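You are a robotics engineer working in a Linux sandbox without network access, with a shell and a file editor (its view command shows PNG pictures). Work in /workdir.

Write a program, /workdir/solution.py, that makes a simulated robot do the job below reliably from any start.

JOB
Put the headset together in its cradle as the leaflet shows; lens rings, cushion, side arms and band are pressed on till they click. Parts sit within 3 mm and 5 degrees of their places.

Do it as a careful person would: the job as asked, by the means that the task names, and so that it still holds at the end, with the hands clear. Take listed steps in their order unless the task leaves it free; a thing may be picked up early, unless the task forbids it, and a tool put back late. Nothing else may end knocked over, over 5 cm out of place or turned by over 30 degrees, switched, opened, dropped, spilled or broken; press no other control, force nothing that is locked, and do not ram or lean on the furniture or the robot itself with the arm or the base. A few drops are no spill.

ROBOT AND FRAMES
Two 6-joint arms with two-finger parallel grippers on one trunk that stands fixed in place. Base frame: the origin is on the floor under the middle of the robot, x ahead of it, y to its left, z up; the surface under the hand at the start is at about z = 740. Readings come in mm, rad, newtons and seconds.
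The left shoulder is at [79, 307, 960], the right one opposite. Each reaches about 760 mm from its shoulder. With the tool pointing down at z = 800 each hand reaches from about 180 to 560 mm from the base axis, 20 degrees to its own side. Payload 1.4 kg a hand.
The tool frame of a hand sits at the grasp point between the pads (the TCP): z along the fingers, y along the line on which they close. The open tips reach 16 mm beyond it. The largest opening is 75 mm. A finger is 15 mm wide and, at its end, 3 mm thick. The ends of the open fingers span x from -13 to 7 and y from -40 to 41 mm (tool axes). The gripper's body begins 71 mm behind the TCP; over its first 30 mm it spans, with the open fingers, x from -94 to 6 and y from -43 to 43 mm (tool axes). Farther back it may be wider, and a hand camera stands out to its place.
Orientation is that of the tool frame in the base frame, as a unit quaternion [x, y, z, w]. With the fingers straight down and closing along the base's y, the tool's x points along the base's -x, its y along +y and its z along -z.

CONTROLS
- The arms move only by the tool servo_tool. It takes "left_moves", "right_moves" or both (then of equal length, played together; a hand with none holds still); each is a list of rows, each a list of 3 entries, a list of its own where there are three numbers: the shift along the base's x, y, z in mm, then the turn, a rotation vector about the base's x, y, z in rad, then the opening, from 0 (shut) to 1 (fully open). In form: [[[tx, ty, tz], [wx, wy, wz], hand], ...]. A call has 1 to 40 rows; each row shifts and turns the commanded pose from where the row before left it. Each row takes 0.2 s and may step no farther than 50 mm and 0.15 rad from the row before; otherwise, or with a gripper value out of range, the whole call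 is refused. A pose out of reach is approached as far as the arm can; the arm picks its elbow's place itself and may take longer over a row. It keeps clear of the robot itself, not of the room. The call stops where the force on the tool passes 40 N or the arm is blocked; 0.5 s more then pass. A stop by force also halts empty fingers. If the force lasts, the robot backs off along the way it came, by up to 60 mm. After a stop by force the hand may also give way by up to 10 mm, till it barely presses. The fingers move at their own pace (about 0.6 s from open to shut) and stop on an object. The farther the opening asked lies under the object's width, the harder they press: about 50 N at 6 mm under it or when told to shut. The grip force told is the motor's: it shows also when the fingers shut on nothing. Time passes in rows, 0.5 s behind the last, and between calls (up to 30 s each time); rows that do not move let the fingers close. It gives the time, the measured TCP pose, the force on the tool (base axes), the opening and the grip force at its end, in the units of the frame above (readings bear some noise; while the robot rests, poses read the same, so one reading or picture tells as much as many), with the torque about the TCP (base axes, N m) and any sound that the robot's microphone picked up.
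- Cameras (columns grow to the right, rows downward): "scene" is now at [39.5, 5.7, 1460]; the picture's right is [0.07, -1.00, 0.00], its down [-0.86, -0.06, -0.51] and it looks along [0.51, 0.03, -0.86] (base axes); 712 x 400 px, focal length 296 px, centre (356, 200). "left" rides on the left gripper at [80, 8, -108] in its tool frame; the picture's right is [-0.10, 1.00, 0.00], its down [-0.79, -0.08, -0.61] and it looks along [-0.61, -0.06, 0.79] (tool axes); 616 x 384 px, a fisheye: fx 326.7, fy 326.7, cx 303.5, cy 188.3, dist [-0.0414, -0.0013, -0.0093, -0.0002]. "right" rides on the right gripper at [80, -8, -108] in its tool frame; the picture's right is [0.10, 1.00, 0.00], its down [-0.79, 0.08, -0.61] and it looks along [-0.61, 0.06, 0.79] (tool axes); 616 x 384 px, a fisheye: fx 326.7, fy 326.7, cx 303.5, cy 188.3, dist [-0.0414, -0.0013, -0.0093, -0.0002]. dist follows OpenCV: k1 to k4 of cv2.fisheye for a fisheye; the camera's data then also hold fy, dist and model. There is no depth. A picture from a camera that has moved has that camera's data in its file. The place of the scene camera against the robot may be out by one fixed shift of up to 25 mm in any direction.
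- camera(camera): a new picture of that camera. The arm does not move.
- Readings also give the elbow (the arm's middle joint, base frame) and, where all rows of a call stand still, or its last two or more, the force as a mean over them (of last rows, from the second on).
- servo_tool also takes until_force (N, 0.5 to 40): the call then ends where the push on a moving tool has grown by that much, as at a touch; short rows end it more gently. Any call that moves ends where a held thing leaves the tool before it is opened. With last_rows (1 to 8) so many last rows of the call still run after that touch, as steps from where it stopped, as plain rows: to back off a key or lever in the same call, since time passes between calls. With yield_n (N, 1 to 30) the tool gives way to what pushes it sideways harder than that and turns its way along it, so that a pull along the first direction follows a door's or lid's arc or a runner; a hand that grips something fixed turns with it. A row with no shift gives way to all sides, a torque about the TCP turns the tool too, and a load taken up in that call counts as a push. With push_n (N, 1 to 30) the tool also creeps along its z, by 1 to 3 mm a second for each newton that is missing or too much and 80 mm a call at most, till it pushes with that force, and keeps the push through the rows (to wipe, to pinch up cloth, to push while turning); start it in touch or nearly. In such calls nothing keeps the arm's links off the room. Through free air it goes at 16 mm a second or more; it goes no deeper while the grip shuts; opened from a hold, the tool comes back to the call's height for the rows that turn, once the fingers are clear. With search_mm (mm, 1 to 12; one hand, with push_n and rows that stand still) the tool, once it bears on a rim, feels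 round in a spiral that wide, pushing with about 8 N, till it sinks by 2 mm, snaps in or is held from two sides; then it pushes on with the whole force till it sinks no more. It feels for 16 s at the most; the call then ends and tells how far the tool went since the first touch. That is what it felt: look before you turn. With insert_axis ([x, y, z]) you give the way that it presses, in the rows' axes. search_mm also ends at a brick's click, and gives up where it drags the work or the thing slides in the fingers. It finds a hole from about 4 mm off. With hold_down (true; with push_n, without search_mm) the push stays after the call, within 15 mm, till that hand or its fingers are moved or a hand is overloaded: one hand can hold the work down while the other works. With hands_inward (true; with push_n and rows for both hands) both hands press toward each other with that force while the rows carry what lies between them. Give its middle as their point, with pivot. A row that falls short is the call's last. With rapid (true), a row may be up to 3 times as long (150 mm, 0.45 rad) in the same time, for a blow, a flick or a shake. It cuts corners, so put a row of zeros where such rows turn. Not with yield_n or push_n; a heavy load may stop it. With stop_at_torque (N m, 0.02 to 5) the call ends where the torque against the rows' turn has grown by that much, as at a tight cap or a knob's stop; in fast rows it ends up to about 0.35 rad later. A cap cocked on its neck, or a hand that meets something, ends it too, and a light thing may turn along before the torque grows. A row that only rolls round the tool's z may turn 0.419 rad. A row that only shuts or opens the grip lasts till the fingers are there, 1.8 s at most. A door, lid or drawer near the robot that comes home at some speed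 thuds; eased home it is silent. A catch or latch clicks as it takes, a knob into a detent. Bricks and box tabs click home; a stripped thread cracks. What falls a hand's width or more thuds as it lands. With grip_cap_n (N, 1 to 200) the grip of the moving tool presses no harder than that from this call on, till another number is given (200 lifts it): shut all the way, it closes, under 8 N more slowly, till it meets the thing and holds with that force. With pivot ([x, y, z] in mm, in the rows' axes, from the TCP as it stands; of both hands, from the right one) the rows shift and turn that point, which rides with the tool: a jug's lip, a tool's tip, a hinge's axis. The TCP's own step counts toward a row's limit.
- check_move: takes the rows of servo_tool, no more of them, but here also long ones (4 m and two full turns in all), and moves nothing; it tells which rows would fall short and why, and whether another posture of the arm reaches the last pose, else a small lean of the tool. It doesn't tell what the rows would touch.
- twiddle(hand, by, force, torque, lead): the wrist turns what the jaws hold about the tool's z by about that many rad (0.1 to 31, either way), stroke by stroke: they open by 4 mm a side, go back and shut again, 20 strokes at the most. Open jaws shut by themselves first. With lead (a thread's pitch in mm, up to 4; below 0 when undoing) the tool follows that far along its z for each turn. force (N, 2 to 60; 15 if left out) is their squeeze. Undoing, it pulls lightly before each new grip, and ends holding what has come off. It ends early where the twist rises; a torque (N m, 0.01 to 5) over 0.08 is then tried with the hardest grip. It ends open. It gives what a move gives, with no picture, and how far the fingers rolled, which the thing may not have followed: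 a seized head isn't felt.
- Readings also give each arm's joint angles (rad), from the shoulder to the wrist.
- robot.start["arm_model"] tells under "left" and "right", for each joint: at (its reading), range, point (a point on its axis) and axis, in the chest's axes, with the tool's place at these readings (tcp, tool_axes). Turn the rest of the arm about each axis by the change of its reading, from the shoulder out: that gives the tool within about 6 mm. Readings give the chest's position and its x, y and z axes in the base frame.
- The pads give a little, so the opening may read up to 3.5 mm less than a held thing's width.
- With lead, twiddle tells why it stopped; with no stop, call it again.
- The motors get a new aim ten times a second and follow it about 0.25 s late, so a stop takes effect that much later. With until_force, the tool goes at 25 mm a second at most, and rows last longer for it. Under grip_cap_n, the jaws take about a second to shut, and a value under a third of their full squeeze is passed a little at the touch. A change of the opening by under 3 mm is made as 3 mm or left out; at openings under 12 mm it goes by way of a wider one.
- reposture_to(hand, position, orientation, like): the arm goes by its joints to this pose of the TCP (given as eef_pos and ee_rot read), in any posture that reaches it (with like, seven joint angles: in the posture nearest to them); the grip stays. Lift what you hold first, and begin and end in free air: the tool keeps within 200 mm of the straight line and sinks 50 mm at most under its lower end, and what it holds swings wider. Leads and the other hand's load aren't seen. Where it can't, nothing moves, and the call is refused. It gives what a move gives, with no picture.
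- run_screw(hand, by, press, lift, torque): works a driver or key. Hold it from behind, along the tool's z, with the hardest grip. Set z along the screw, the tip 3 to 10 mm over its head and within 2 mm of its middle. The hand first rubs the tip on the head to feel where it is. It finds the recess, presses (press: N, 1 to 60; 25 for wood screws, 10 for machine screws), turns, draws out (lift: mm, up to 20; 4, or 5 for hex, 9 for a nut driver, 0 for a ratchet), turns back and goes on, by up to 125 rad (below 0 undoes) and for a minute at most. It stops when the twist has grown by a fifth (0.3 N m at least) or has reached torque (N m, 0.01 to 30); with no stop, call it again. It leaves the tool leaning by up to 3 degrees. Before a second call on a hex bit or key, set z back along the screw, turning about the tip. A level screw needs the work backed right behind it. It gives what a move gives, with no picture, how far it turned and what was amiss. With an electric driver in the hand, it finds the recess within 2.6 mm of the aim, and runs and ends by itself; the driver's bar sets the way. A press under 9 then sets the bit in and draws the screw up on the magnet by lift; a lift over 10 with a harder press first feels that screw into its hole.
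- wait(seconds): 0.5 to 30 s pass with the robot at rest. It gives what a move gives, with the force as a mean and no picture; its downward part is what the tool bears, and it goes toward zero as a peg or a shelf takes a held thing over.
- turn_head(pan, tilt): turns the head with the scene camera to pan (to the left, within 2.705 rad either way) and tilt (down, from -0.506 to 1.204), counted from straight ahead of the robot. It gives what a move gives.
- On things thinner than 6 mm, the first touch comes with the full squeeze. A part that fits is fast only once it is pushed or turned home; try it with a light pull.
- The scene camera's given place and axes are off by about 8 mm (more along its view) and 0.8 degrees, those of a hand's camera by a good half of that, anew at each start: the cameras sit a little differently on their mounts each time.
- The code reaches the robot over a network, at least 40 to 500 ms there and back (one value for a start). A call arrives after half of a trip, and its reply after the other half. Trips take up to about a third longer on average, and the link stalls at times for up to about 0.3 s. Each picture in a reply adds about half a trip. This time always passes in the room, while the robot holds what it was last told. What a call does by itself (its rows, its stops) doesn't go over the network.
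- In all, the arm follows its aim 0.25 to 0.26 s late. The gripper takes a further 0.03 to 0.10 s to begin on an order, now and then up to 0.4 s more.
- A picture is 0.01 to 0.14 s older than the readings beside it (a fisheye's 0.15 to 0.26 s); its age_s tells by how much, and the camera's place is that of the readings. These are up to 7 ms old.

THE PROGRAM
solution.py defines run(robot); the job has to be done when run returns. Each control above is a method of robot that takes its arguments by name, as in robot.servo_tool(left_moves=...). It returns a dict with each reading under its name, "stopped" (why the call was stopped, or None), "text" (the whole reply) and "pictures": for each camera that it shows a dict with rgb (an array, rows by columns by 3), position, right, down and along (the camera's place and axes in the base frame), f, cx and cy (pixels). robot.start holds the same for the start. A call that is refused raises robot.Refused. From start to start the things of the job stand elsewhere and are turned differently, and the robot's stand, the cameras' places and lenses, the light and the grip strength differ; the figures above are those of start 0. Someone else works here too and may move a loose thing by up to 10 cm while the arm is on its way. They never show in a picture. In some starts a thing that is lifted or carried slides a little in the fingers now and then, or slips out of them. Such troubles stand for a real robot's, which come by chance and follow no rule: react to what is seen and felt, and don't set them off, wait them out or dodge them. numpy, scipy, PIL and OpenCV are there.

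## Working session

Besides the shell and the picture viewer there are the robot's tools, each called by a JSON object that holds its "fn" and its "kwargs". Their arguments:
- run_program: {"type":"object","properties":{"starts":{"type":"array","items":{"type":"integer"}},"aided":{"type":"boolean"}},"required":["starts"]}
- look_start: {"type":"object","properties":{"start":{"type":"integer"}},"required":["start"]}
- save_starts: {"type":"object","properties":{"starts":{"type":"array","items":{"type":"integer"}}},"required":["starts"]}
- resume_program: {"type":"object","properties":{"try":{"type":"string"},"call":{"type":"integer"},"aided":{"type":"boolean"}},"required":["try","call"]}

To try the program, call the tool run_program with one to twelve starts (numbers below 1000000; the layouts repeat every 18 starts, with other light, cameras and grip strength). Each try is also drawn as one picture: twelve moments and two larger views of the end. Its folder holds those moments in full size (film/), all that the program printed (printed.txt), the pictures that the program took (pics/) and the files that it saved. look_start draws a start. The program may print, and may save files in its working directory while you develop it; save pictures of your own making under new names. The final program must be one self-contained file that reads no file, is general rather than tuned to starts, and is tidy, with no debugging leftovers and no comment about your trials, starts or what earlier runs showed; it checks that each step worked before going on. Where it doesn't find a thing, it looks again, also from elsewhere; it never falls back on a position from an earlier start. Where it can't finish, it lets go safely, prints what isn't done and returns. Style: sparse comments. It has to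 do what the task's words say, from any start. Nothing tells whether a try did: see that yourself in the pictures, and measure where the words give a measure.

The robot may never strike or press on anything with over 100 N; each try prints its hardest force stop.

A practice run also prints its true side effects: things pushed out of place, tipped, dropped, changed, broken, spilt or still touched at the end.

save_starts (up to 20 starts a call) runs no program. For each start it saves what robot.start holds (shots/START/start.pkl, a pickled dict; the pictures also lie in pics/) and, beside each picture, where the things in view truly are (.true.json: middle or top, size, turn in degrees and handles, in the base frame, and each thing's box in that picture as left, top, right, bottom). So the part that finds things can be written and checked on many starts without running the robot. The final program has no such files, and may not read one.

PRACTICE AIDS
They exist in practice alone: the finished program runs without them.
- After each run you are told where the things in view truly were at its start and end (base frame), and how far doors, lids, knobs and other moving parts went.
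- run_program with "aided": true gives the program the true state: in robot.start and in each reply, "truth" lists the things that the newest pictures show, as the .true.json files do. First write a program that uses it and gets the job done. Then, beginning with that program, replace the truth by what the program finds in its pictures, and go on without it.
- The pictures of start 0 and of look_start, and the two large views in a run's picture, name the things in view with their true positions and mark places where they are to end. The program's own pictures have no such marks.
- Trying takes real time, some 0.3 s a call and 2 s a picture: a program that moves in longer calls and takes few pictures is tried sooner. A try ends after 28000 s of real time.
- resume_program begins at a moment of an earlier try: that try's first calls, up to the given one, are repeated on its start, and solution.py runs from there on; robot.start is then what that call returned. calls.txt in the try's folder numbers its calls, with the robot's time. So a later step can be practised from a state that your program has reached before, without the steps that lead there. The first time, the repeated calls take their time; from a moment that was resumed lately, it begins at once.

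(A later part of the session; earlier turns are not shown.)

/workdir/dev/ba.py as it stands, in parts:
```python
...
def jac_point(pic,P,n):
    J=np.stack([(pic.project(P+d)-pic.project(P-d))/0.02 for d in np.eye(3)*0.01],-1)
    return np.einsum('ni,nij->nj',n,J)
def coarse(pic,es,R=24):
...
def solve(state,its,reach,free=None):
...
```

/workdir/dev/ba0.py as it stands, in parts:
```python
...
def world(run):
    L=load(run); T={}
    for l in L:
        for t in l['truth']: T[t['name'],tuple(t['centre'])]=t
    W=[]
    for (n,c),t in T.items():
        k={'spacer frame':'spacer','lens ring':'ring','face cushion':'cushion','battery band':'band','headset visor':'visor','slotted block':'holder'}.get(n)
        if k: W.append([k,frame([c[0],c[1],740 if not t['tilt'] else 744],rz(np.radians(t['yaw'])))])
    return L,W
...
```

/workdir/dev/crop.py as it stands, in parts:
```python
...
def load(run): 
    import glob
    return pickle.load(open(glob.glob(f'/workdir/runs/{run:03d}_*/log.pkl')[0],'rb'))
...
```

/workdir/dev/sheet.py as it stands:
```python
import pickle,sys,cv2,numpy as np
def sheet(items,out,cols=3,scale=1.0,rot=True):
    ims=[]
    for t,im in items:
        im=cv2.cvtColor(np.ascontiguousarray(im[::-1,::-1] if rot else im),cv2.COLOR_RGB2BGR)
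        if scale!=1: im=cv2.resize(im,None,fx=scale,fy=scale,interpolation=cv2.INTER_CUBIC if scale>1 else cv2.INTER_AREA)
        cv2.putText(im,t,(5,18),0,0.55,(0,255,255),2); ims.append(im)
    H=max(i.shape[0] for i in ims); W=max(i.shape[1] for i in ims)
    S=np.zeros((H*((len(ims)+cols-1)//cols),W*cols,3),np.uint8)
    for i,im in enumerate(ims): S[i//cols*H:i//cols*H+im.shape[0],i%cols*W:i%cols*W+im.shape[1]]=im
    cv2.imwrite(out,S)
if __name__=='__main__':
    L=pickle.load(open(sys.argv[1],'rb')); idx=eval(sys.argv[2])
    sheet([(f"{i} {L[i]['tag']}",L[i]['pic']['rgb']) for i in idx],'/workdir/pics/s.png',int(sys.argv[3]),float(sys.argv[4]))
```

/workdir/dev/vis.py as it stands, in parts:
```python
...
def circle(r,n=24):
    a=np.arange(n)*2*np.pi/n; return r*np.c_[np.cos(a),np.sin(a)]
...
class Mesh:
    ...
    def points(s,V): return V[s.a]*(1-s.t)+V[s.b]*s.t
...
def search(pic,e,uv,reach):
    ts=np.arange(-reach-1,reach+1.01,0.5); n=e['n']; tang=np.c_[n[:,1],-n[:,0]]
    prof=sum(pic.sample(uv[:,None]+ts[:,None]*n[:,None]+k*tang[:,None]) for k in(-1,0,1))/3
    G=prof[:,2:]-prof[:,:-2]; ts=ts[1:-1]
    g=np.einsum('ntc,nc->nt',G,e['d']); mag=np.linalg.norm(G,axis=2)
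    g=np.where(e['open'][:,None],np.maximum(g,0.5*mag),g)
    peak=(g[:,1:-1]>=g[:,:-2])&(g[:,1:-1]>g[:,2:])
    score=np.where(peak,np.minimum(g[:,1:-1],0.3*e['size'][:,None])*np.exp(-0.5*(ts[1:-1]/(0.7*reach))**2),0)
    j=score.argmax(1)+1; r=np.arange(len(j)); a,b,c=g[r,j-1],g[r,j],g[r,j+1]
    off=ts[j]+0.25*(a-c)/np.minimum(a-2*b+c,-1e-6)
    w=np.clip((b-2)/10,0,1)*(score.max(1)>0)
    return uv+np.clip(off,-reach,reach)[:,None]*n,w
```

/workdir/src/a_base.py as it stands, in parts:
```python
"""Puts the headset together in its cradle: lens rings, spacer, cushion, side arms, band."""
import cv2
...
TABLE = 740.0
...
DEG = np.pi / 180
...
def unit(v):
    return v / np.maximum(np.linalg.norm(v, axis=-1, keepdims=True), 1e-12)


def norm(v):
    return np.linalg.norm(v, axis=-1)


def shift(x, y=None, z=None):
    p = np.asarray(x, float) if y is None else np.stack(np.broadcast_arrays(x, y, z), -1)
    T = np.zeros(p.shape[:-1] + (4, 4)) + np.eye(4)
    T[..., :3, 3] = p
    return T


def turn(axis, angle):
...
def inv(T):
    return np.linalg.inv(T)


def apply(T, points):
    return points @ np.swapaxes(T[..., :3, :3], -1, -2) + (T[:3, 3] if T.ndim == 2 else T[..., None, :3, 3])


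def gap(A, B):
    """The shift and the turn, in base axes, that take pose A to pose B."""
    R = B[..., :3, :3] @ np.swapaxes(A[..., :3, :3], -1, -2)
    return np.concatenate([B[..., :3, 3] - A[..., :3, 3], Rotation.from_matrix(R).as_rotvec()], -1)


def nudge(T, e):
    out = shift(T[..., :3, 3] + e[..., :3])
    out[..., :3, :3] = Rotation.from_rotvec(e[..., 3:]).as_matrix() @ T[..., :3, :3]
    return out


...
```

View /workdir/pics/s.png

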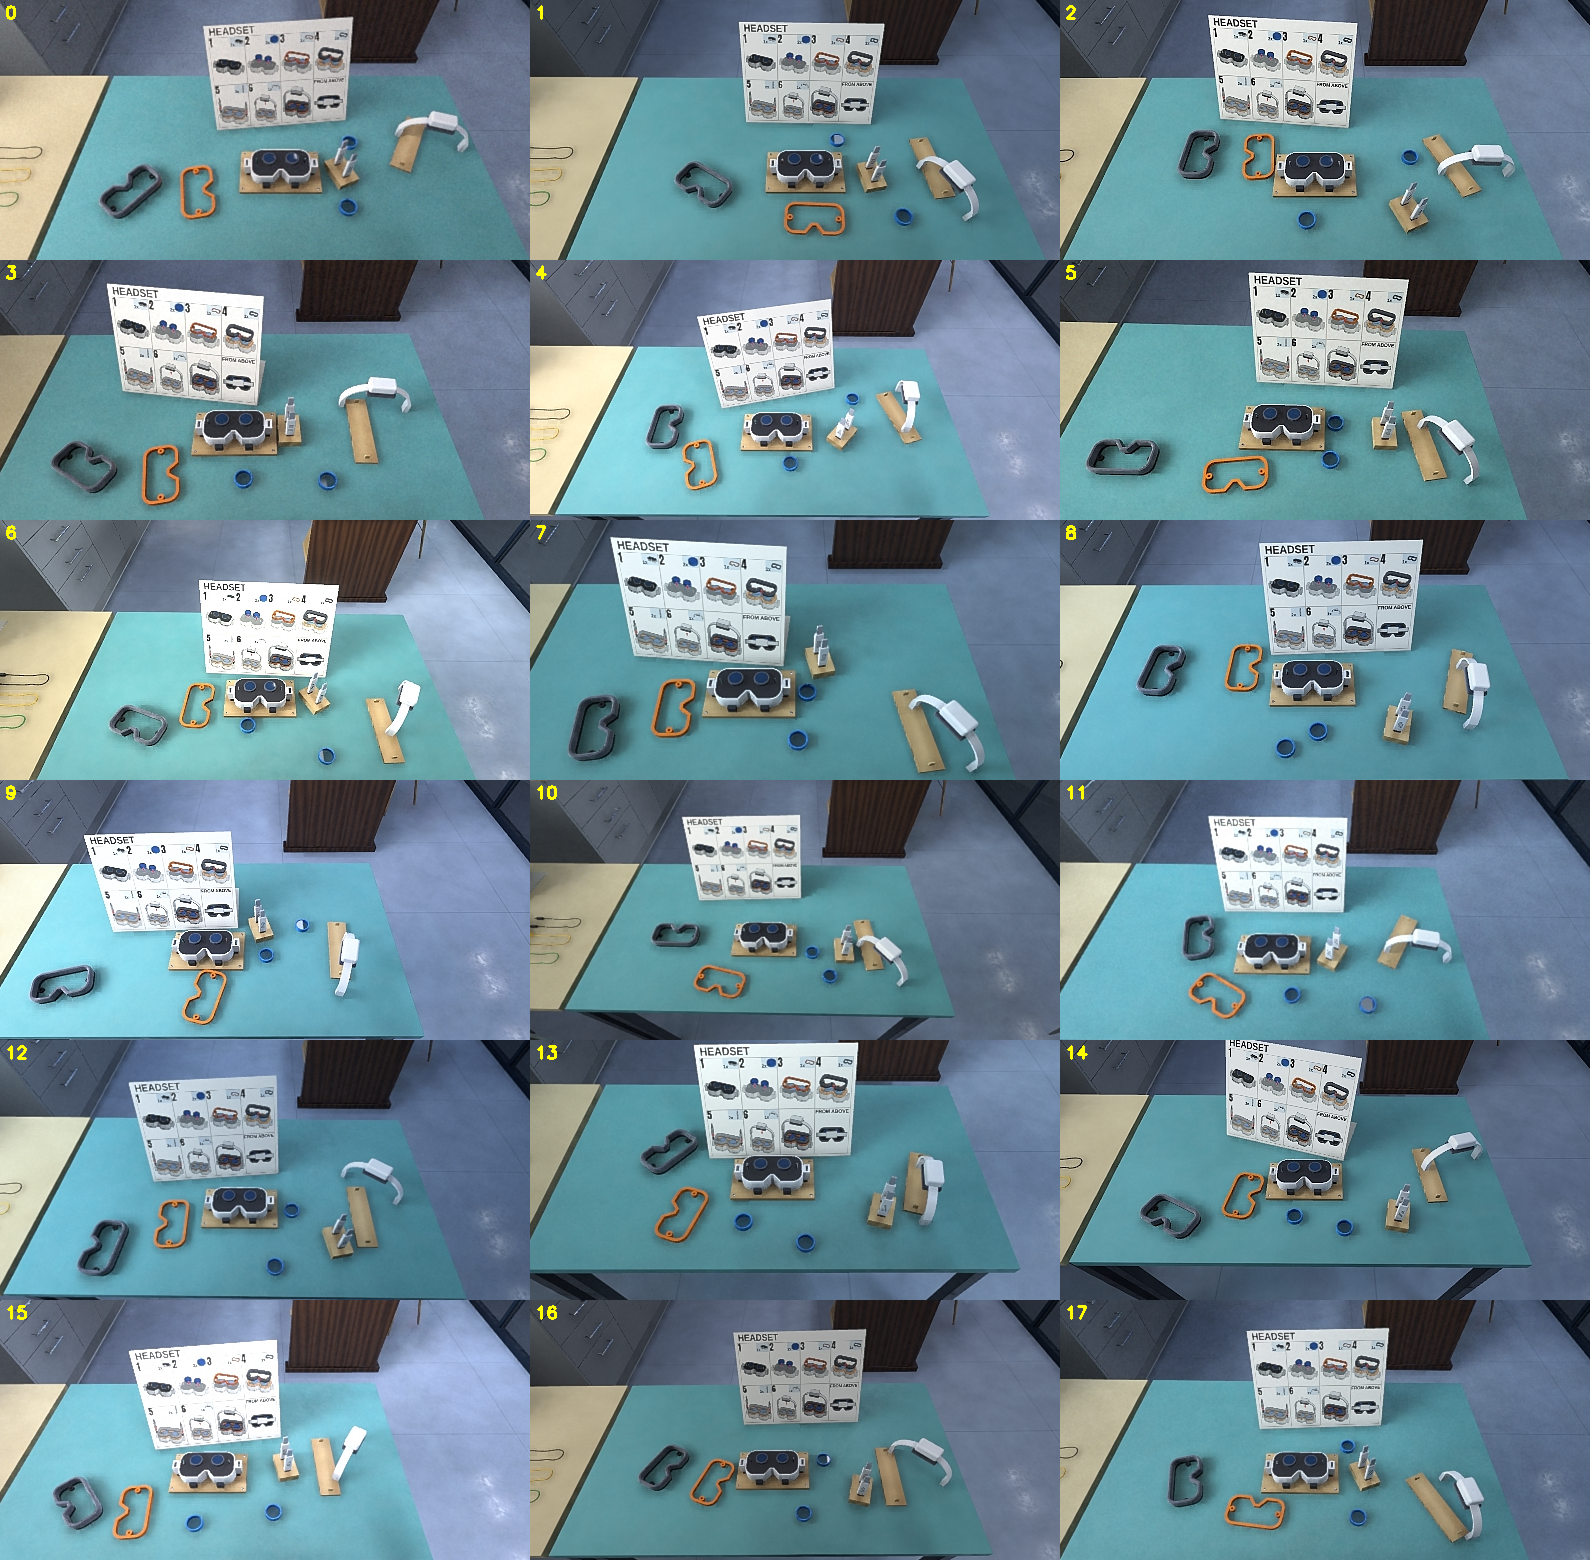

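```bash
cd /workdir/src && cat > b_shapes.py <<'EOF'
from a_base import *
#CUT

# ---------------------------------------------------------------- shapes

# Each paint: its typical colour and the broad tone it belongs to.
TONES = ['table', 'white', 'dark', 'wood', 'orange', 'blue', 'other']
PAINTS = dict(table=((100, 160, 160), 'table'), white=((205, 208, 220), 'white'), face=((55, 55, 62), 'dark'),
              barrel=((80, 84, 98), 'dark'), lens=((35, 60, 105), 'other'), wood=((185, 155, 110), 'wood'),
              black=((28, 28, 33), 'dark'), orange=((205, 115, 45), 'orange'), blue=((30, 100, 175), 'blue'),
              foam=((85, 88, 100), 'dark'), grey=((110, 115, 125), 'other'), steel=((90, 95, 100), 'other'),
              paper=((210, 210, 212), 'white'))
PAINT_RGB = np.array([rgb for rgb, _ in PAINTS.values()], float)
PAINT_TONE = np.array([TONES.index(tone) for _, tone in PAINTS.values()])


def loft(loops, paint, tube=False):
    """A solid through counter-clockwise loops. Several paints go to the bands in turn, then to the two caps."""
    V = np.array(loops, float)
    m, n = V.shape[:2]
    V = V.reshape(-1, 3)
    bands = m if tube else m - 1
    paints = paint.split() if ' ' in paint else [paint] * (bands + 2)
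    faces = []
    for i in range(bands):
        for j in range(n):
            a, b, c, d = i * n + j, i * n + (j + 1) % n, (i + 1) % m * n + (j + 1) % n, (i + 1) % m * n + j
            faces += [(a, b, c, paints[i]), (a, c, d, paints[i])]
    if not tube:
        V = np.vstack([V, V[:n].mean(0), V[-n:].mean(0)])
        for j in range(n):
            faces += [(m * n, (j + 1) % n, j, paints[-2]),
                      (m * n + 1, (m - 1) * n + j, (m - 1) * n + (j + 1) % n, paints[-1])]
    return V, np.array([f[:3] for f in faces]), np.array([list(PAINTS).index(f[3]) for f in faces])


def level(loop, z, middle=(0, 0)):
    return np.c_[loop + middle, np.full(len(loop), z)]


def oblong(a, b, r=0., n=3):
    corners = np.array([(1, -1), (1, 1), (-1, 1), (-1, -1)])
    if not r:
        return corners * [a, b]
    t = (np.arange(-1, 3)[:, None] + np.linspace(0, 1, n)) * np.pi / 2
    return (corners[:, None] * [a - r, b - r] + r * np.stack([np.cos(t), np.sin(t)], -1)).reshape(-1, 2)


def grow(loop, d):
    e = unit(np.roll(loop, -1, 0) - loop)
    n = np.c_[e[:, 1], -e[:, 0]]
    m = np.roll(n, 1, 0)
    return loop + d * (n + m) / (1 + (n * m).sum(1))[:, None]


def brick(a, b, z0, z1, paint, middle=(0, 0)):
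    return loft([level(oblong(a, b), z, middle) for z in (z0, z1)], paint)


def lathe(profile, paint, middle=(0, 0), tube=False, n=32):
    t = np.arange(n) * 2 * np.pi / n
    return loft([level(r * np.c_[np.cos(t), np.sin(t)], z, middle) for r, z in profile], paint, tube)


def pillow(a, b, z0, z1, r, paint):
    t = np.radians([-90, -60, -30, 0, 0, 30, 60, 90])
    heights = np.repeat([z0 + r, z1 - r], 4) + r * np.sin(t)
    return loft([level(oblong(a - r + c, b - r + c, c + 0.01, 4), z) for c, z in zip(r * np.cos(t), heights)], paint)


def goggle(a, b, r, mouth, apex, depth):
    return np.vstack([oblong(a, b, r, 7), [(-mouth, -b), (-apex, -depth), (apex, -depth), (mouth, -b)]])


RIM = goggle(81, 45, 27.9, 23, 4.75, 22.1)
FACE, LENS, PIN, SOCKET, PLUG, TONGUE = 54.0, (32.0, 10.0), 66.0, 94.1, 24.6, 94.8


def rim(profile, paint):
    return loft([level(grow(RIM, d), z) for d, z in profile], paint, True)


def eyelets(h, paint):
    return [lathe([(8, 0), (8, h), (2.9, h), (2.9, 0)], f'{paint} {paint} black {paint}', (x, 0), True, 16)
            for x in (-PIN, PIN)]


def visor_solids():
    face = goggle(80, 43.9, 26.9, 23.5, 5.5, 20.9)
    solids = [loft([level(grow(face, 2.53), 16.5), level(grow(face, 2.53), FACE), level(face, FACE + 0.05)],
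                   'white white white face'), brick(114.9, 69.8, 0.3, 11.7, 'wood')]
    for s in (-1, 1):
        outer, hole, at = oblong(8, 14.05), oblong(4, 10), (s * SOCKET, 0)
        solids += [lathe([(19.5, FACE), (19.5, 61.6), (17.9, 63.2), (16, 63.2)], 'face barrel barrel face lens',
                         (s * LENS[0], LENS[1])),
                   lathe([(2.4, FACE), (2.4, 72), (1, 75)], 'steel', (s * PIN, 0), n=8),
                   loft([level(outer, 22.1, at), level(outer, 54.3, at), level(hole, 54.3, at), level(hole, 25, at)],
                        'white white steel white steel'),
                   brick(3, 11, 22.1, 51, 'white', (s * 84, 0))]
        solids += [brick(10.4, 5.7, 11.7, 31, 'face', (s * 40, y)) for y in (-53.7, 53.7)]
    return solids


def side_arm_solids():
    body, tongue = oblong(4.4, 12.07, 2.7), oblong(2.36, 7.07)
    end = grow(body, -1.2)
    return [brick(3.5, 9, 0, PLUG, 'black'),
            loft([level(end, PLUG), level(body, PLUG + 1.5), level(body, TONGUE - 1.5), level(end, TONGUE)], 'white'),
            loft([level(tongue, TONGUE), level(tongue, 121), level(grow(tongue, -0.7), 123)], 'grey')]


def band_solids():
    t = np.linspace(0, np.pi, 25)
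    arch = np.c_[94.4 * np.sign(np.cos(t)) * np.abs(np.cos(t)) ** 1.036, 32.4 + 56.3 * np.abs(np.sin(t)) ** 1.036]
    arch = np.vstack([[94.4, 27], arch, [-94.4, 27]])
    along = unit(np.gradient(arch, axis=0))
    strap = [[(x + a * dz, b, z - a * dx) for a, b in oblong(2.1, 11.2)] for (x, z), (dx, dz) in zip(arch, along)]
    return [loft(strap, 'white'), pillow(36.3, 21.3, 82.65, 108.5, 7.1, 'white'),
            pillow(39.6, 23.45, 69.3, 81.9, 4.35, 'foam')] + \
        [brick(6.6, 11.06, 0, 30, 'white', (x, 0)) for x in (-94.4, 94.4)]


def moved(solid, T):
    V, F, paints = solid
    return apply(T, V), F if np.linalg.det(T) > 0 else F[:, ::-1], paints


# Sections of a finger: z, back edge, inner face, outer face.
FINGER = np.array([(-62.5, -87, 14.4, 24.1), (-49.2, -64.6, 3.8, 23.5), (-11.3, -27.8, 0.65, 7.6), (15.3, -5.6, 0, 2.8)])
MIRROR = np.diag([1., -1, 1, 1])


def hand_solids(width, sign):
    finger = loft([[(6.6, inner, z), (6.6, outer, z), (back, inner + 2.5, z), (back, inner, z)]
                   for z, back, inner, outer in FINGER], 'face')
    finger = moved(finger, shift(0, width / 2, 0))
    return [finger, moved(finger, MIRROR), brick(9, 30, -72, -63, 'face', (-1.4, sign * (width / 2 - 5))),
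            brick(45, 45, -150, -66, 'face', (-48, 0))]


class Mesh:
    """Triangles, with points spaced along all edges that can show in a picture."""

    def __init__(self, solids, step=2.5):
        offsets = np.cumsum([0] + [len(V) for V, _, _ in solids])
        self.V = np.vstack([V for V, _, _ in solids])
        self.F = np.vstack([F + k for (_, F, _), k in zip(solids, offsets)])
        self.paint = np.concatenate([paints for _, _, paints in solids])
        self.first = np.cumsum([0] + [len(F) for _, F, _ in solids])
        corners = self.V[self.F]
        self.N = unit(np.cross(corners[:, 1] - corners[:, 0], corners[:, 2] - corners[:, 0]))
        side = {(a, b): i for i, f in enumerate(self.F.tolist()) for a, b in zip(f, f[1:] + f[:1])}
        a, b, i, j = np.array([(a, b, i, side[b, a]) for (a, b), i in side.items() if a < b]).T
        bend, seam = (self.N[i] * self.N[j]).sum(1), self.paint[i] != self.paint[j]
        count = np.maximum(1, np.rint(norm(self.V[a] - self.V[b]) / step)).astype(int) * ((bend < 0.9995) | seam)
        t = np.concatenate([(np.arange(n) + 0.5) / n for n in count if n])[:, None]
        a, b, self.left, self.right, self.sharp = (np.repeat(x, count) for x in (a, b, i, j, (bend < 0.5) | seam))
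        self.P, self.D = self.V[a] * (1 - t) + self.V[b] * t, unit(self.V[b] - self.V[a])
        self.middle = (self.V.min(0) + self.V.max(0)) / 2


def box(a, b, z0, z1, r=0., middle=(0, 0), T=np.eye(4)):
    return T @ shift(*middle, (z0 + z1) / 2), (a, b, (z1 - z0) / 2, r)


class Kind:
    """A sort of thing: its look, the boxes that hold it, its chief tone and in how many turns it looks the same."""

    def __init__(self, name, solids, boxes, tone, turns, step=2.5):
        self.name, self.mesh, self.boxes, self.turns = name, Mesh(solids, step), boxes, turns
        self.tone = TONES.index(tone)


LEAN = shift(0, -96.5, 0) @ turn('x', -0.49)
VISOR = Kind('visor', visor_solids(),
             [box(115, 70, 0, 12), box(83, 47, 0, FACE, 29), box(102, 14, 0, FACE), box(51, 60, 0, 31)] +
             [box(2.5, 2.5, FACE, 75, 2.5, (x, 0)) for x in (-PIN, PIN)], 'wood', 1)
RING = Kind('lens ring', [lathe([(23.4, 0), (23.4, 14.2), (20, 14.2), (20, 0)], 'blue blue lens blue', tube=True, n=40)],
            [box(23.5, 23.5, 0, 15, 23.5)], 'blue', 24)
SPACER = Kind('spacer', [rim([(0, 0), (0, 11.8), (-7.1, 11.8), (-7.1, 0)], 'orange')] + eyelets(11.2, 'orange'),
              [box(81, 45, 0, 12, 28)], 'orange', 1)
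CUSHION = Kind('cushion', [rim([(0.1, 0), (0.1, 7.7), (-7.3, 7.7), (-7.3, 0)], 'black'),
                           rim([(0.1, 7.7), (0.6, 10), (0.6, 23.7), (-3.95, 27.8), (-4.15, 27.8), (-8.7, 23.7),
                                (-8.7, 10), (-7.3, 7.7)], 'foam')] + eyelets(7.3, 'black'),
               [box(82, 46, 0, 28, 28)], 'dark', 1)
SIDE_ARM = Kind('side arm', side_arm_solids(), [box(4.5, 12, 0, 123)], 'white', 2)
BAND = Kind('band', band_solids(),
            [box(40, 24, 69, 109), box(68, 11, 68, 88)] + [box(17, 11, 0, 73, 0, (x, 0)) for x in (-84, 84)], 'white', 2)
BLOCK = Kind('slotted block', [brick(45, 30, 0, 24, 'wood')], [box(45, 30, 0, 24)], 'wood', 2)
SLOTS = [shift(x, 0, 6) for x in (-22.5, 22.5)]
FULL_BLOCK = Kind('slotted block', [brick(45, 30, 0, 24, 'wood')] +
                  [moved(s, T) for T in SLOTS for s in side_arm_solids()], BLOCK.boxes, 'wood', 2)
REST = Kind('band rest', [brick(108, 30, 0, 8, 'wood')], [box(108, 30, 0, 22)], 'wood', 2, 5)
LEAFLET = Kind('leaflet', [moved(brick(210, 1, 0, 300, 'paper'), LEAN)],
               [box(215, 20, -10, 305, 0, (0, 15), LEAN), box(215, 80, 0, 20, 0, (0, 15))], 'white', 1, 8)


class Body:
    """Something with a pose, which may ride on another body."""

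    def __init__(self, kind, local, parent=None):
        self.kind, self.mesh, self.local, self.parent = kind, kind and kind.mesh, local, parent

    @property
    def pose(self):
        return self.local if self.parent is None else self.parent.pose @ self.local

    @pose.setter
    def pose(self, T):
        self.local = T if self.parent is None else inv(self.parent.pose) @ T

    @property
    def middle(self):
        return apply(self.pose, self.mesh.middle)

    def ride(self, parent):
        T = self.pose
        self.parent = parent
        self.pose = T

    def chain(self):
        return [self] + (self.parent.chain() if self.parent else [])
EOF
cat > c_vision.py <<'EOF'
from b_shapes import *
#CUT

# ---------------------------------------------------------------- vision

# Mean and deviation of each tone in log red/green, log blue/green and log brightness against the table.
TONE_MEAN = np.array([(-0.5, 0, 0), (0, 0.05, 0.2), (0, 0.1, -0.7), (0.18, -0.35, 0), (0.5, -0.8, -0.2), (-0.8, 0.45, -0.5)])
TONE_SD = np.array([(0.18, 0.06, 0.3), (0.1, 0.08, 0.25), (0.15, 0.1, 0.45), (0.12, 0.12, 0.35), (0.2, 0.3, 0.35),
                    (0.35, 0.17, 0.4)])


class Picture:
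    def __init__(self, data, eye):
        self.eye, self.f, self.k = eye, data['f'], data.get('dist')
        self.c = np.array([data['cx'], data['cy']])
        self.size = np.array(data['rgb'].shape[1::-1])
        self.image = cv2.GaussianBlur(data['rgb'].astype(np.float32), (0, 0), 0.7)
        self.tone_maps = None

    def radius(self, t):
        k, s = self.k, t * t
        return t * (1 + s * (k[0] + s * (k[1] + s * (k[2] + s * k[3]))))

    def project(self, points):
        P = apply(inv(self.eye.pose), points)
        if self.k is None:
            return self.c + self.f * P[..., :2] / np.maximum(P[..., 2:], 1e-3)
        r = np.maximum(norm(P[..., :2]), 1e-9)[..., None]
        return self.c + self.f * self.radius(np.minimum(np.arctan2(r, P[..., 2:]), 1.35)) * P[..., :2] / r

    def slopes(self, points):
        """Where points show, and how that changes as they move along x, y and z."""
        uv = self.project(points)
        return uv, np.stack([self.project(points + 0.1 * e) - uv for e in np.eye(3)], -1) * 10

    def rays(self, uv):
        m = (uv - self.c) / self.f
        r = np.maximum(norm(m), 1e-9)[..., None]
        angles = np.linspace(0, 1.35, 400)
        t = np.arctan(r) if self.k is None else np.interp(r, self.radius(angles), angles)
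        return np.concatenate([np.sin(t) * m / r, np.cos(t)], -1) @ self.eye.pose[:3, :3].T

    def inside(self, uv, border=4):
        return (uv > border).all(-1) & (uv < self.size - 1 - border).all(-1)

    def pixel(self, uv):
        uv = np.clip(np.rint(uv).astype(int), 0, self.size - 1)
        return uv[..., 1], uv[..., 0]

    def features(self):
        log = np.log(self.image + 12)
        x = np.stack([log[..., 0] - log[..., 1], log[..., 2] - log[..., 1], log.max(-1)], -1)
        teal = (x[..., 0] < -0.2) & (np.abs(x[..., 1]) < 0.15)
        x[..., 1:] -= np.median(x[teal], 0)[1:] if teal.mean() > 0.03 else (0, 5.1)
        return x

    def tones(self):
        """For each tone, how likely each pixel is to have it; nil at the picture's border."""
        if self.tone_maps is None:
            z = (self.features()[None] - TONE_MEAN[:, None, None]) / TONE_SD[:, None, None]
            odds = (1 + (z * z).sum(-1) / 6) ** -4.5 / TONE_SD.prod(1)[:, None, None]
            self.tone_maps = (odds / (odds.sum(0) + 0.3)).astype(np.float32)
            self.tone_maps[:, [0, -1]] = self.tone_maps[:, :, [0, -1]] = 0
        return self.tone_maps


def cast(origin, rays, bodies):
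    """For each ray: the distance to the first body that it meets, that body's index, and the face."""
    depth, owner, face = np.full(len(rays), np.inf), np.full(len(rays), -1), np.zeros(len(rays), int)
    rays = rays.astype(np.float32)
    for k, body in enumerate(bodies):
        mesh = body.mesh
        corners = (apply(body.pose, mesh.V) - origin)[mesh.F]
        planes = np.cross(np.roll(corners, -1, 1), np.roll(corners, -2, 1))
        det = (corners[:, 0] * planes[:, 0]).sum(1)
        planes, towards = planes.astype(np.float32), unit(corners)
        for a, b in zip(mesh.first, mesh.first[1:]):
            axis = unit(towards[a:b].sum((0, 1)))
            cone = (towards[a:b] @ axis).min()
            near = np.flatnonzero(rays @ axis >= (cone - 1e-5 if cone > 0 else -1))
            if len(near):
                front = a + np.flatnonzero(det[a:b] < 0)
                u, v, w = (rays[near] @ planes[front, i].T for i in range(3))
                r, c = np.nonzero((u <= 0) & (v <= 0) & (w <= 0))
                d = det[front[c]] / np.minimum(u[r, c] + v[r, c] + w[r, c], -1e-9)
                order = np.argsort(-d)
                order = order[d[order] < depth[near[r[order]]]]
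                hit = near[r[order]]
                depth[hit], owner[hit], face[hit] = d[order], k, front[c[order]]
    return depth, owner, face


class Outline:
    """Points on the edges of a body that a picture should show, each with the change of colour across it."""

    def __init__(self, picture, body, scene):
        self.picture, self.body = picture, body
        mesh, T, origin = body.mesh, body.pose, picture.eye.pose[:3, 3]
        sight = apply(inv(T), origin) - mesh.P
        left, right = ((mesh.N[side] * sight).sum(1) > 0 for side in (mesh.left, mesh.right))
        index = np.flatnonzero((left != right) | (left & mesh.sharp))
        P = apply(T, mesh.P[index])
        uv = picture.project(P)
        along, distance = picture.project(P + mesh.D[index] @ T[:3, :3].T) - uv, norm(P - origin)
        keep = picture.inside(uv) & (norm(along) * distance > 0.3 * picture.f)
        keep &= (P - origin) @ picture.eye.pose[:3, 2] > np.maximum(20, 0.6 * distance * (picture.k is not None))
        index, uv, distance, along = index[keep], uv[keep], distance[keep], unit(along[keep])
        across = np.c_[-along[:, 1], along[:, 0]]
        rays = picture.rays(uv + np.array([-0.3, 0.3, -1.6, 1.6])[:, None, None] * across)
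        depth, owner, face = (x.reshape(4, -1) for x in cast(origin, rays.reshape(-1, 3), scene))
        colour = np.zeros(depth.shape + (3,)) + PAINT_RGB[0]
        for k in np.unique(owner[owner >= 0]):
            other, faces = scene[k], face[owner == k]
            light = 0.75 + 0.25 * other.mesh.N[faces] @ other.pose[2, :3]
            colour[owner == k] = PAINT_RGB[other.mesh.paint[faces]] * light[:, None]
        step = colour[1] - colour[0]
        seen = (depth[:2].max(0) > distance - 0.6) & (depth[:2].min(0) > distance - 2.5)
        seen &= (owner[:2] == scene.index(body)).any(0) & (norm(step) > 14)
        seen &= norm(colour[3] - colour[2] - step) < 0.5 * norm(step)
        self.points, self.across, self.step = mesh.P[index[seen]], across[seen], step[seen]
        self.open = (owner[:2] < 0).any(0)[seen]
        self.density = np.minimum(1, picture.f / distance[seen])

    def only(self, keep):
        for name in ('points', 'across', 'step', 'open', 'density'):
            setattr(self, name, getattr(self, name)[keep])
        return self

    def measure(self, uv, reach):
        """How far across each point the picture's edge lies, and how clear it is."""
        t = np.arange(-reach - 1, reach + 1.01, 0.5)
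        along = np.c_[self.across[:, 1], -self.across[:, 0]]
        lines = [(uv[:, None] + t[:, None] * self.across[:, None] + k * along[:, None]).astype(np.float32)
                 for k in (-1, 0, 1)]
        profile = sum(cv2.remap(self.picture.image, line, None, cv2.INTER_CUBIC, borderMode=cv2.BORDER_REPLICATE)
                      for line in lines) / 3
        change, t = profile[:, 2:] - profile[:, :-2], t[1:-1]
        g = np.einsum('ntc,nc->nt', change, unit(self.step))
        g = np.where(self.open[:, None], np.maximum(g, 0.5 * norm(change)), g)
        peak = (g[:, 1:-1] >= g[:, :-2]) & (g[:, 1:-1] > g[:, 2:])
        merit = peak * np.minimum(g[:, 1:-1], 0.3 * norm(self.step)[:, None]) * np.exp(-(t[1:-1] / reach) ** 2)
        j = merit.argmax(1) + 1
        a, b, c = (g[np.arange(len(j)), j + k] for k in (-1, 0, 1))
        offset = t[j] + 0.25 * (a - c) / np.minimum(a - 2 * b + c, -1e-6)
        return np.clip(offset, -reach, reach), np.clip((b - 2) / 10, 0, 1) * (merit.max(1) > 0)

    def levers(self, bodies):
        """Where the points show, and how they move across their edges with the pose of each of these bodies."""
        P = apply(self.body.pose, self.points)
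        uv, slopes = self.picture.slopes(P)
        a = np.einsum('ni,nij->nj', self.across, slopes)
        seen, seeing = self.body.chain(), self.picture.eye.chain()
        return uv, np.hstack([((b in seen) - (b in seeing)) * np.c_[a, np.cross(P - b.pose[:3, 3], a)] for b in bodies])


def support(outlines):
    """The share of the edge points that the pictures bear out, and their number."""
    found = []
    for o in outlines:
        if len(o.points):
            offset, weight = o.measure(o.picture.project(apply(o.body.pose, o.points)), 2)
            found += list((np.abs(offset) < 1) * np.minimum(1, 2 * weight))
    return (np.mean(found) if found else 0.), len(found)


def jiggle(outlines, body, covariance, start):
    """Tries poses of one body all over its range of doubt, and keeps the one whose edges match best."""
    outlines = [o for o in outlines if len(o.points)]
    rng, root, best = np.random.default_rng(0), np.linalg.cholesky(covariance), np.zeros(6)
    for blur, scale in ((4, 1.3), (2.5, 0.5), (1.5, 0.2)):
        tries = np.vstack([best, best + scale * rng.normal(size=(900, 6))])
        body.pose = start
        moves = nudge(start, tries @ root.T) @ inv(start)
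        merit = -0.002 * (tries ** 2).sum(1)
        for o in outlines:
            k = slice(None, None, len(o.points) // 150 + 1)
            P = apply(o.body.pose, o.points[k])
            pixel = o.picture.pixel(o.picture.project(apply(moves if body in o.body.chain() else inv(moves), P)))
            image = cv2.GaussianBlur(o.picture.image, (0, 0), blur)
            change = sum(np.gradient(image, axis=1 - i)[pixel] * o.across[k, i, None] for i in (0, 1))
            match = (change * o.step[k]).sum(-1) / norm(o.step[k]) ** 2 * 2.5 * blur
            merit += np.clip(match, -0.5, 0.7).mean(1) * len(o.points) / sum(len(x.points) for x in outlines)
        best = tries[merit.argmax()]
    body.pose = nudge(start, root @ best)


class Fit:
    """Moves the bodies in doubt (body: covariance) till the outlines lie on the edges in the pictures."""

    def __init__(self, doubt):
        self.bodies = sorted(doubt, key=lambda b: len(b.chain()))
        self.prior = [Body(None, b.local, b.parent) for b in self.bodies]
        self.belief = block_diag(*[inv(doubt[b]) for b in self.bodies])
        self.evidence, self.pull = 0 * self.belief, np.zeros(len(self.belief))

    def refine(self, outlines, reaches):
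        for reach in reaches:
            self.evidence, self.pull = 0 * self.belief, 0 * self.pull
            for o in outlines:
                if len(o.points):
                    uv, J = o.levers(self.bodies)
                    offset, weight = o.measure(uv, reach)
                    weight = weight * o.density / (1 + (offset / (0.3 * reach)) ** 2) / (0.4 * reach) ** 2
                    self.evidence += J.T @ (J * weight[:, None])
                    self.pull += J.T @ (weight * offset)
            off = np.concatenate([gap(p.pose, b.pose) for p, b in zip(self.prior, self.bodies)])
            step = np.linalg.solve(self.evidence + self.belief, self.pull - self.belief @ off)
            for b, e in zip(self.bodies, step.reshape(-1, 6)):
                b.pose = nudge(b.pose, e)

    def lesson(self, body):
        """What the pictures alone say about one body: their weight, and their pull away from its present pose."""
        i = self.bodies.index(body)
        k = slice(6 * i, 6 * i + 6)
        weight = inv(inv(self.evidence + self.belief)[k, k]) - self.belief[k, k]
        return weight, self.belief[k, k] @ gap(self.prior[i].pose, body.pose)


def scan(picture, kind, lie, spots, known=()):
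    """Matches the tones of a thing lying near any of these spots on the table; gives (merit, pose), best first."""
    tones, origin = picture.tones(), picture.eye.pose[:3, 3]
    shifts = np.stack(np.meshgrid(*[np.arange(-32, 33, 4.)] * 2, [0.]), -1).reshape(-1, 3)
    turns = kind.turns if lie[2, 2] > 0.9 else 1
    yaws = np.arange(0, 360 / turns, 15) * DEG
    chief = kind.mesh.V[kind.mesh.F[PAINT_TONE[kind.mesh.paint] == kind.tone]].mean(1)[::3]
    found = []
    for spot in spots:
        poses = shift(*spot, TABLE) @ turn('z', yaws) @ lie
        glance = picture.pixel(picture.project(apply(poses[::2], chief[::len(chief) // 20 + 1])[..., None, :] + shifts[::4]))
        if tones[kind.tone][glance].mean(1).max() < 0.3:
            continue
        best = (0, None)
        for T in poses:
            body = Body(kind, T)
            corners = picture.project(apply(T, kind.mesh.V))
            low, high = corners.min(0), corners.max(0)
            pitch = np.sqrt((high - low).prod() / 600)
            uv = np.stack(np.meshgrid(*[np.arange(a - 2 * pitch, b + 3 * pitch, pitch) for a, b in zip(low, high)]), -1)
            rays = picture.rays(uv.reshape(-1, 2))
            depth, owner, face = cast(origin, rays, [body])
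            hit = owner == 0
            if not hit.any():
                continue
            around = cv2.dilate(hit.reshape(uv.shape[:2]).astype(np.uint8), np.ones((5, 5))).ravel() > hit
            tone = np.where(hit, PAINT_TONE[kind.mesh.paint[face]], np.where(around, 0, TONES.index('other')))
            use = tone != TONES.index('other')
            P = origin + rays[use] * np.where(hit, depth, depth[hit].mean())[use, None]
            tone = tone[use]
            weight = 1 / np.sqrt(np.bincount(tone)[tone]) * (tone > 0)
            weight = 0.65 * weight / weight.sum() + 0.35 * (tone == 0) / (tone == 0).sum()
            at, slopes = picture.slopes(P)
            v, u = picture.pixel(at[:, None] + shifts @ slopes.transpose(0, 2, 1))
            match = np.where((tone == 0)[:, None], (1 + tones[0, v, u] - tones[kind.tone, v, u]) / 2, tones[tone[:, None], v, u])
            merit = weight @ match
            best = max(best, (merit.max(), shift(shifts[merit.argmax()]) @ T), key=lambda x: x[0])
        found.append(best)
    kept = []
    for merit, T in sorted(found, key=lambda x: -x[0]):
        if merit > 0.35 and all(norm(T[:3, 3] - other[:3, 3]) > 35 for other in [T for _, T in kept] + list(known)):
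            kept.append((merit, T))
    return kept
EOF
cat > /workdir/dev/tv.py <<'EOF'
import sys,pickle,glob,time; sys.path.insert(0,'/workdir/src'); sys.path.insert(0,'/workdir/dev')
from c_vision import *
from sheet import sheet
np.set_printoptions(precision=2,suppress=True,linewidth=200)
KN={'headset visor':VISOR,'lens ring':RING,'spacer frame':SPACER,'face cushion':CUSHION,'battery band':BAND,'slotted block':FULL_BLOCK,'band rest':REST,'leaflet':LEAFLET}
def eye_of(d): return pose(d['position'],Rotation.from_matrix(np.c_[d['right'],d['down'],d['along']]))
def survey(s):
    f=glob.glob(f'/workdir/runs/00[89]_start{s}/log.pkl')[0]; return [l for l in pickle.load(open(f,'rb')) if 'pic' in l][0]
def draw(p,outs,s=2,box=None):
    im=cv2.resize((255*(np.clip(p.image,0,255)/255.)**0.8).astype(np.uint8),None,fx=s,fy=s,interpolation=cv2.INTER_CUBIC)
    for o in outs:
        for u in p.project(apply(o.body.pose,o.points)): cv2.circle(im,tuple(((u+.5)*s-.5).round().astype(int)),0 if s<3 else 1,(255,0,0),-1)
    return im if box is None else im[box[1]*s:box[3]*s,box[0]*s:box[2]*s]
if __name__=='__main__':
    spots=[(x,y) for x in np.arange(280,900,64) for y in np.arange(-640,700,64)]
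    for s in map(int,sys.argv[1:]):
        l=survey(s); p=Picture(l['pic'],Body(None,eye_of(l['pic']))); print('start',s)
        for n,k in KN.items():
            t=time.time(); r=scan(p,k,np.eye(4),spots); tr=[x for x in l['truth'] if x['name']==n]
            print(f'  {n} {time.time()-t:.1f}s',[(round(float(m),2),int(T[0,3]),int(T[1,3]),int(np.arctan2(T[1,0],T[0,0])/DEG)) for m,T in r[:4]],[(x['centre'][:2],x['yaw']) for x in tr])
EOF
cd /workdir/dev; export OMP_NUM_THREADS=1; python3 tv.py 0 6
```

```text
start 0
  headset visor 15.2s [(0.84, 496, -40, -90), (0.57, 496, -124, -90), (0.53, 508, 44, -105), (0.48, 888, 668, -105)] []
  lens ring 0.0s [(0.72, 384, -216, 0), (0.57, 628, -276, 0)] [([386.0, -210.0], 65.0), ([607.0, -246.0], 18.0)]
  spacer frame 0.4s [(0.47, 432, 188, 14)] [([436.0, 202.0], 10.0)]
  face cushion 10.5s [(0.72, 432, 364, 135), (0.59, 528, -40, -90), (0.52, 488, -56, -30), (0.51, 428, 416, -120)] [([434.0, 383.0], 141.0)]
  battery band 5.9s [(0.82, 612, -500, 75), (0.6, 756, -232, 0), (0.59, 740, -196, 90), (0.58, 760, 148, 0)] [([618.0, -498.0], 72.0)]
  slotted block 4.0s [(0.76, 492, -208, 29), (0.64, 624, -432, 75), (0.61, 460, 36, 29), (0.6, 652, -480, 90)] []
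  band rest 4.8s [(0.81, 596, -436, 150), (0.74, 564, -416, 150), (0.7, 340, 596, 0), (0.69, 436, 596, 0)] []
  leaflet 19.0s [(0.72, 760, -44, -75), (0.67, 676, -36, 90), (0.66, 724, 48, 29), (0.66, 720, -140, 14)] []
start 6
  headset visor 12.3s [(0.81, 476, 20, -90), (0.57, 520, -24, 0), (0.55, 516, 64, 180), (0.54, 472, 100, -90)] []
  lens ring 0.0s [(0.69, 376, 56, 0), (0.68, 280, -172, 0)] [([303.0, -174.0], 89.0), ([399.0, 57.0], 131.0)]
  spacer frame 0.1s [] [([474.0, 222.0], -4.0)]
  face cushion 8.7s [(0.7, 376, 388, -105), (0.64, 504, 20, -90), (0.51, 424, 416, 165), (0.51, 556, -32, 165)] [([398.0, 390.0], -111.0)]
  battery band 6.7s [(0.8, 432, -416, 150), (0.65, 812, 160, 75), (0.62, 824, 224, 0), (0.61, 800, -228, 0)] [([459.0, -422.0], -29.0)]
  slotted block 3.6s [(0.78, 468, -152, 29), (0.69, 308, -352, 14), (0.69, 360, -368, 150), (0.61, 444, 96, 29)] []
  band rest 4.3s [(0.86, 368, -360, 0), (0.7, 312, 668, 0), (0.68, 392, 668, 0), (0.68, 440, 668, 0)] [([392.0, -365.0], 2.0)]
  leaflet 18.0s [(0.75, 668, 4, -90), (0.7, 584, -8, 90), (0.69, 664, -32, -90), (0.69, 540, -28, 105)] []
```

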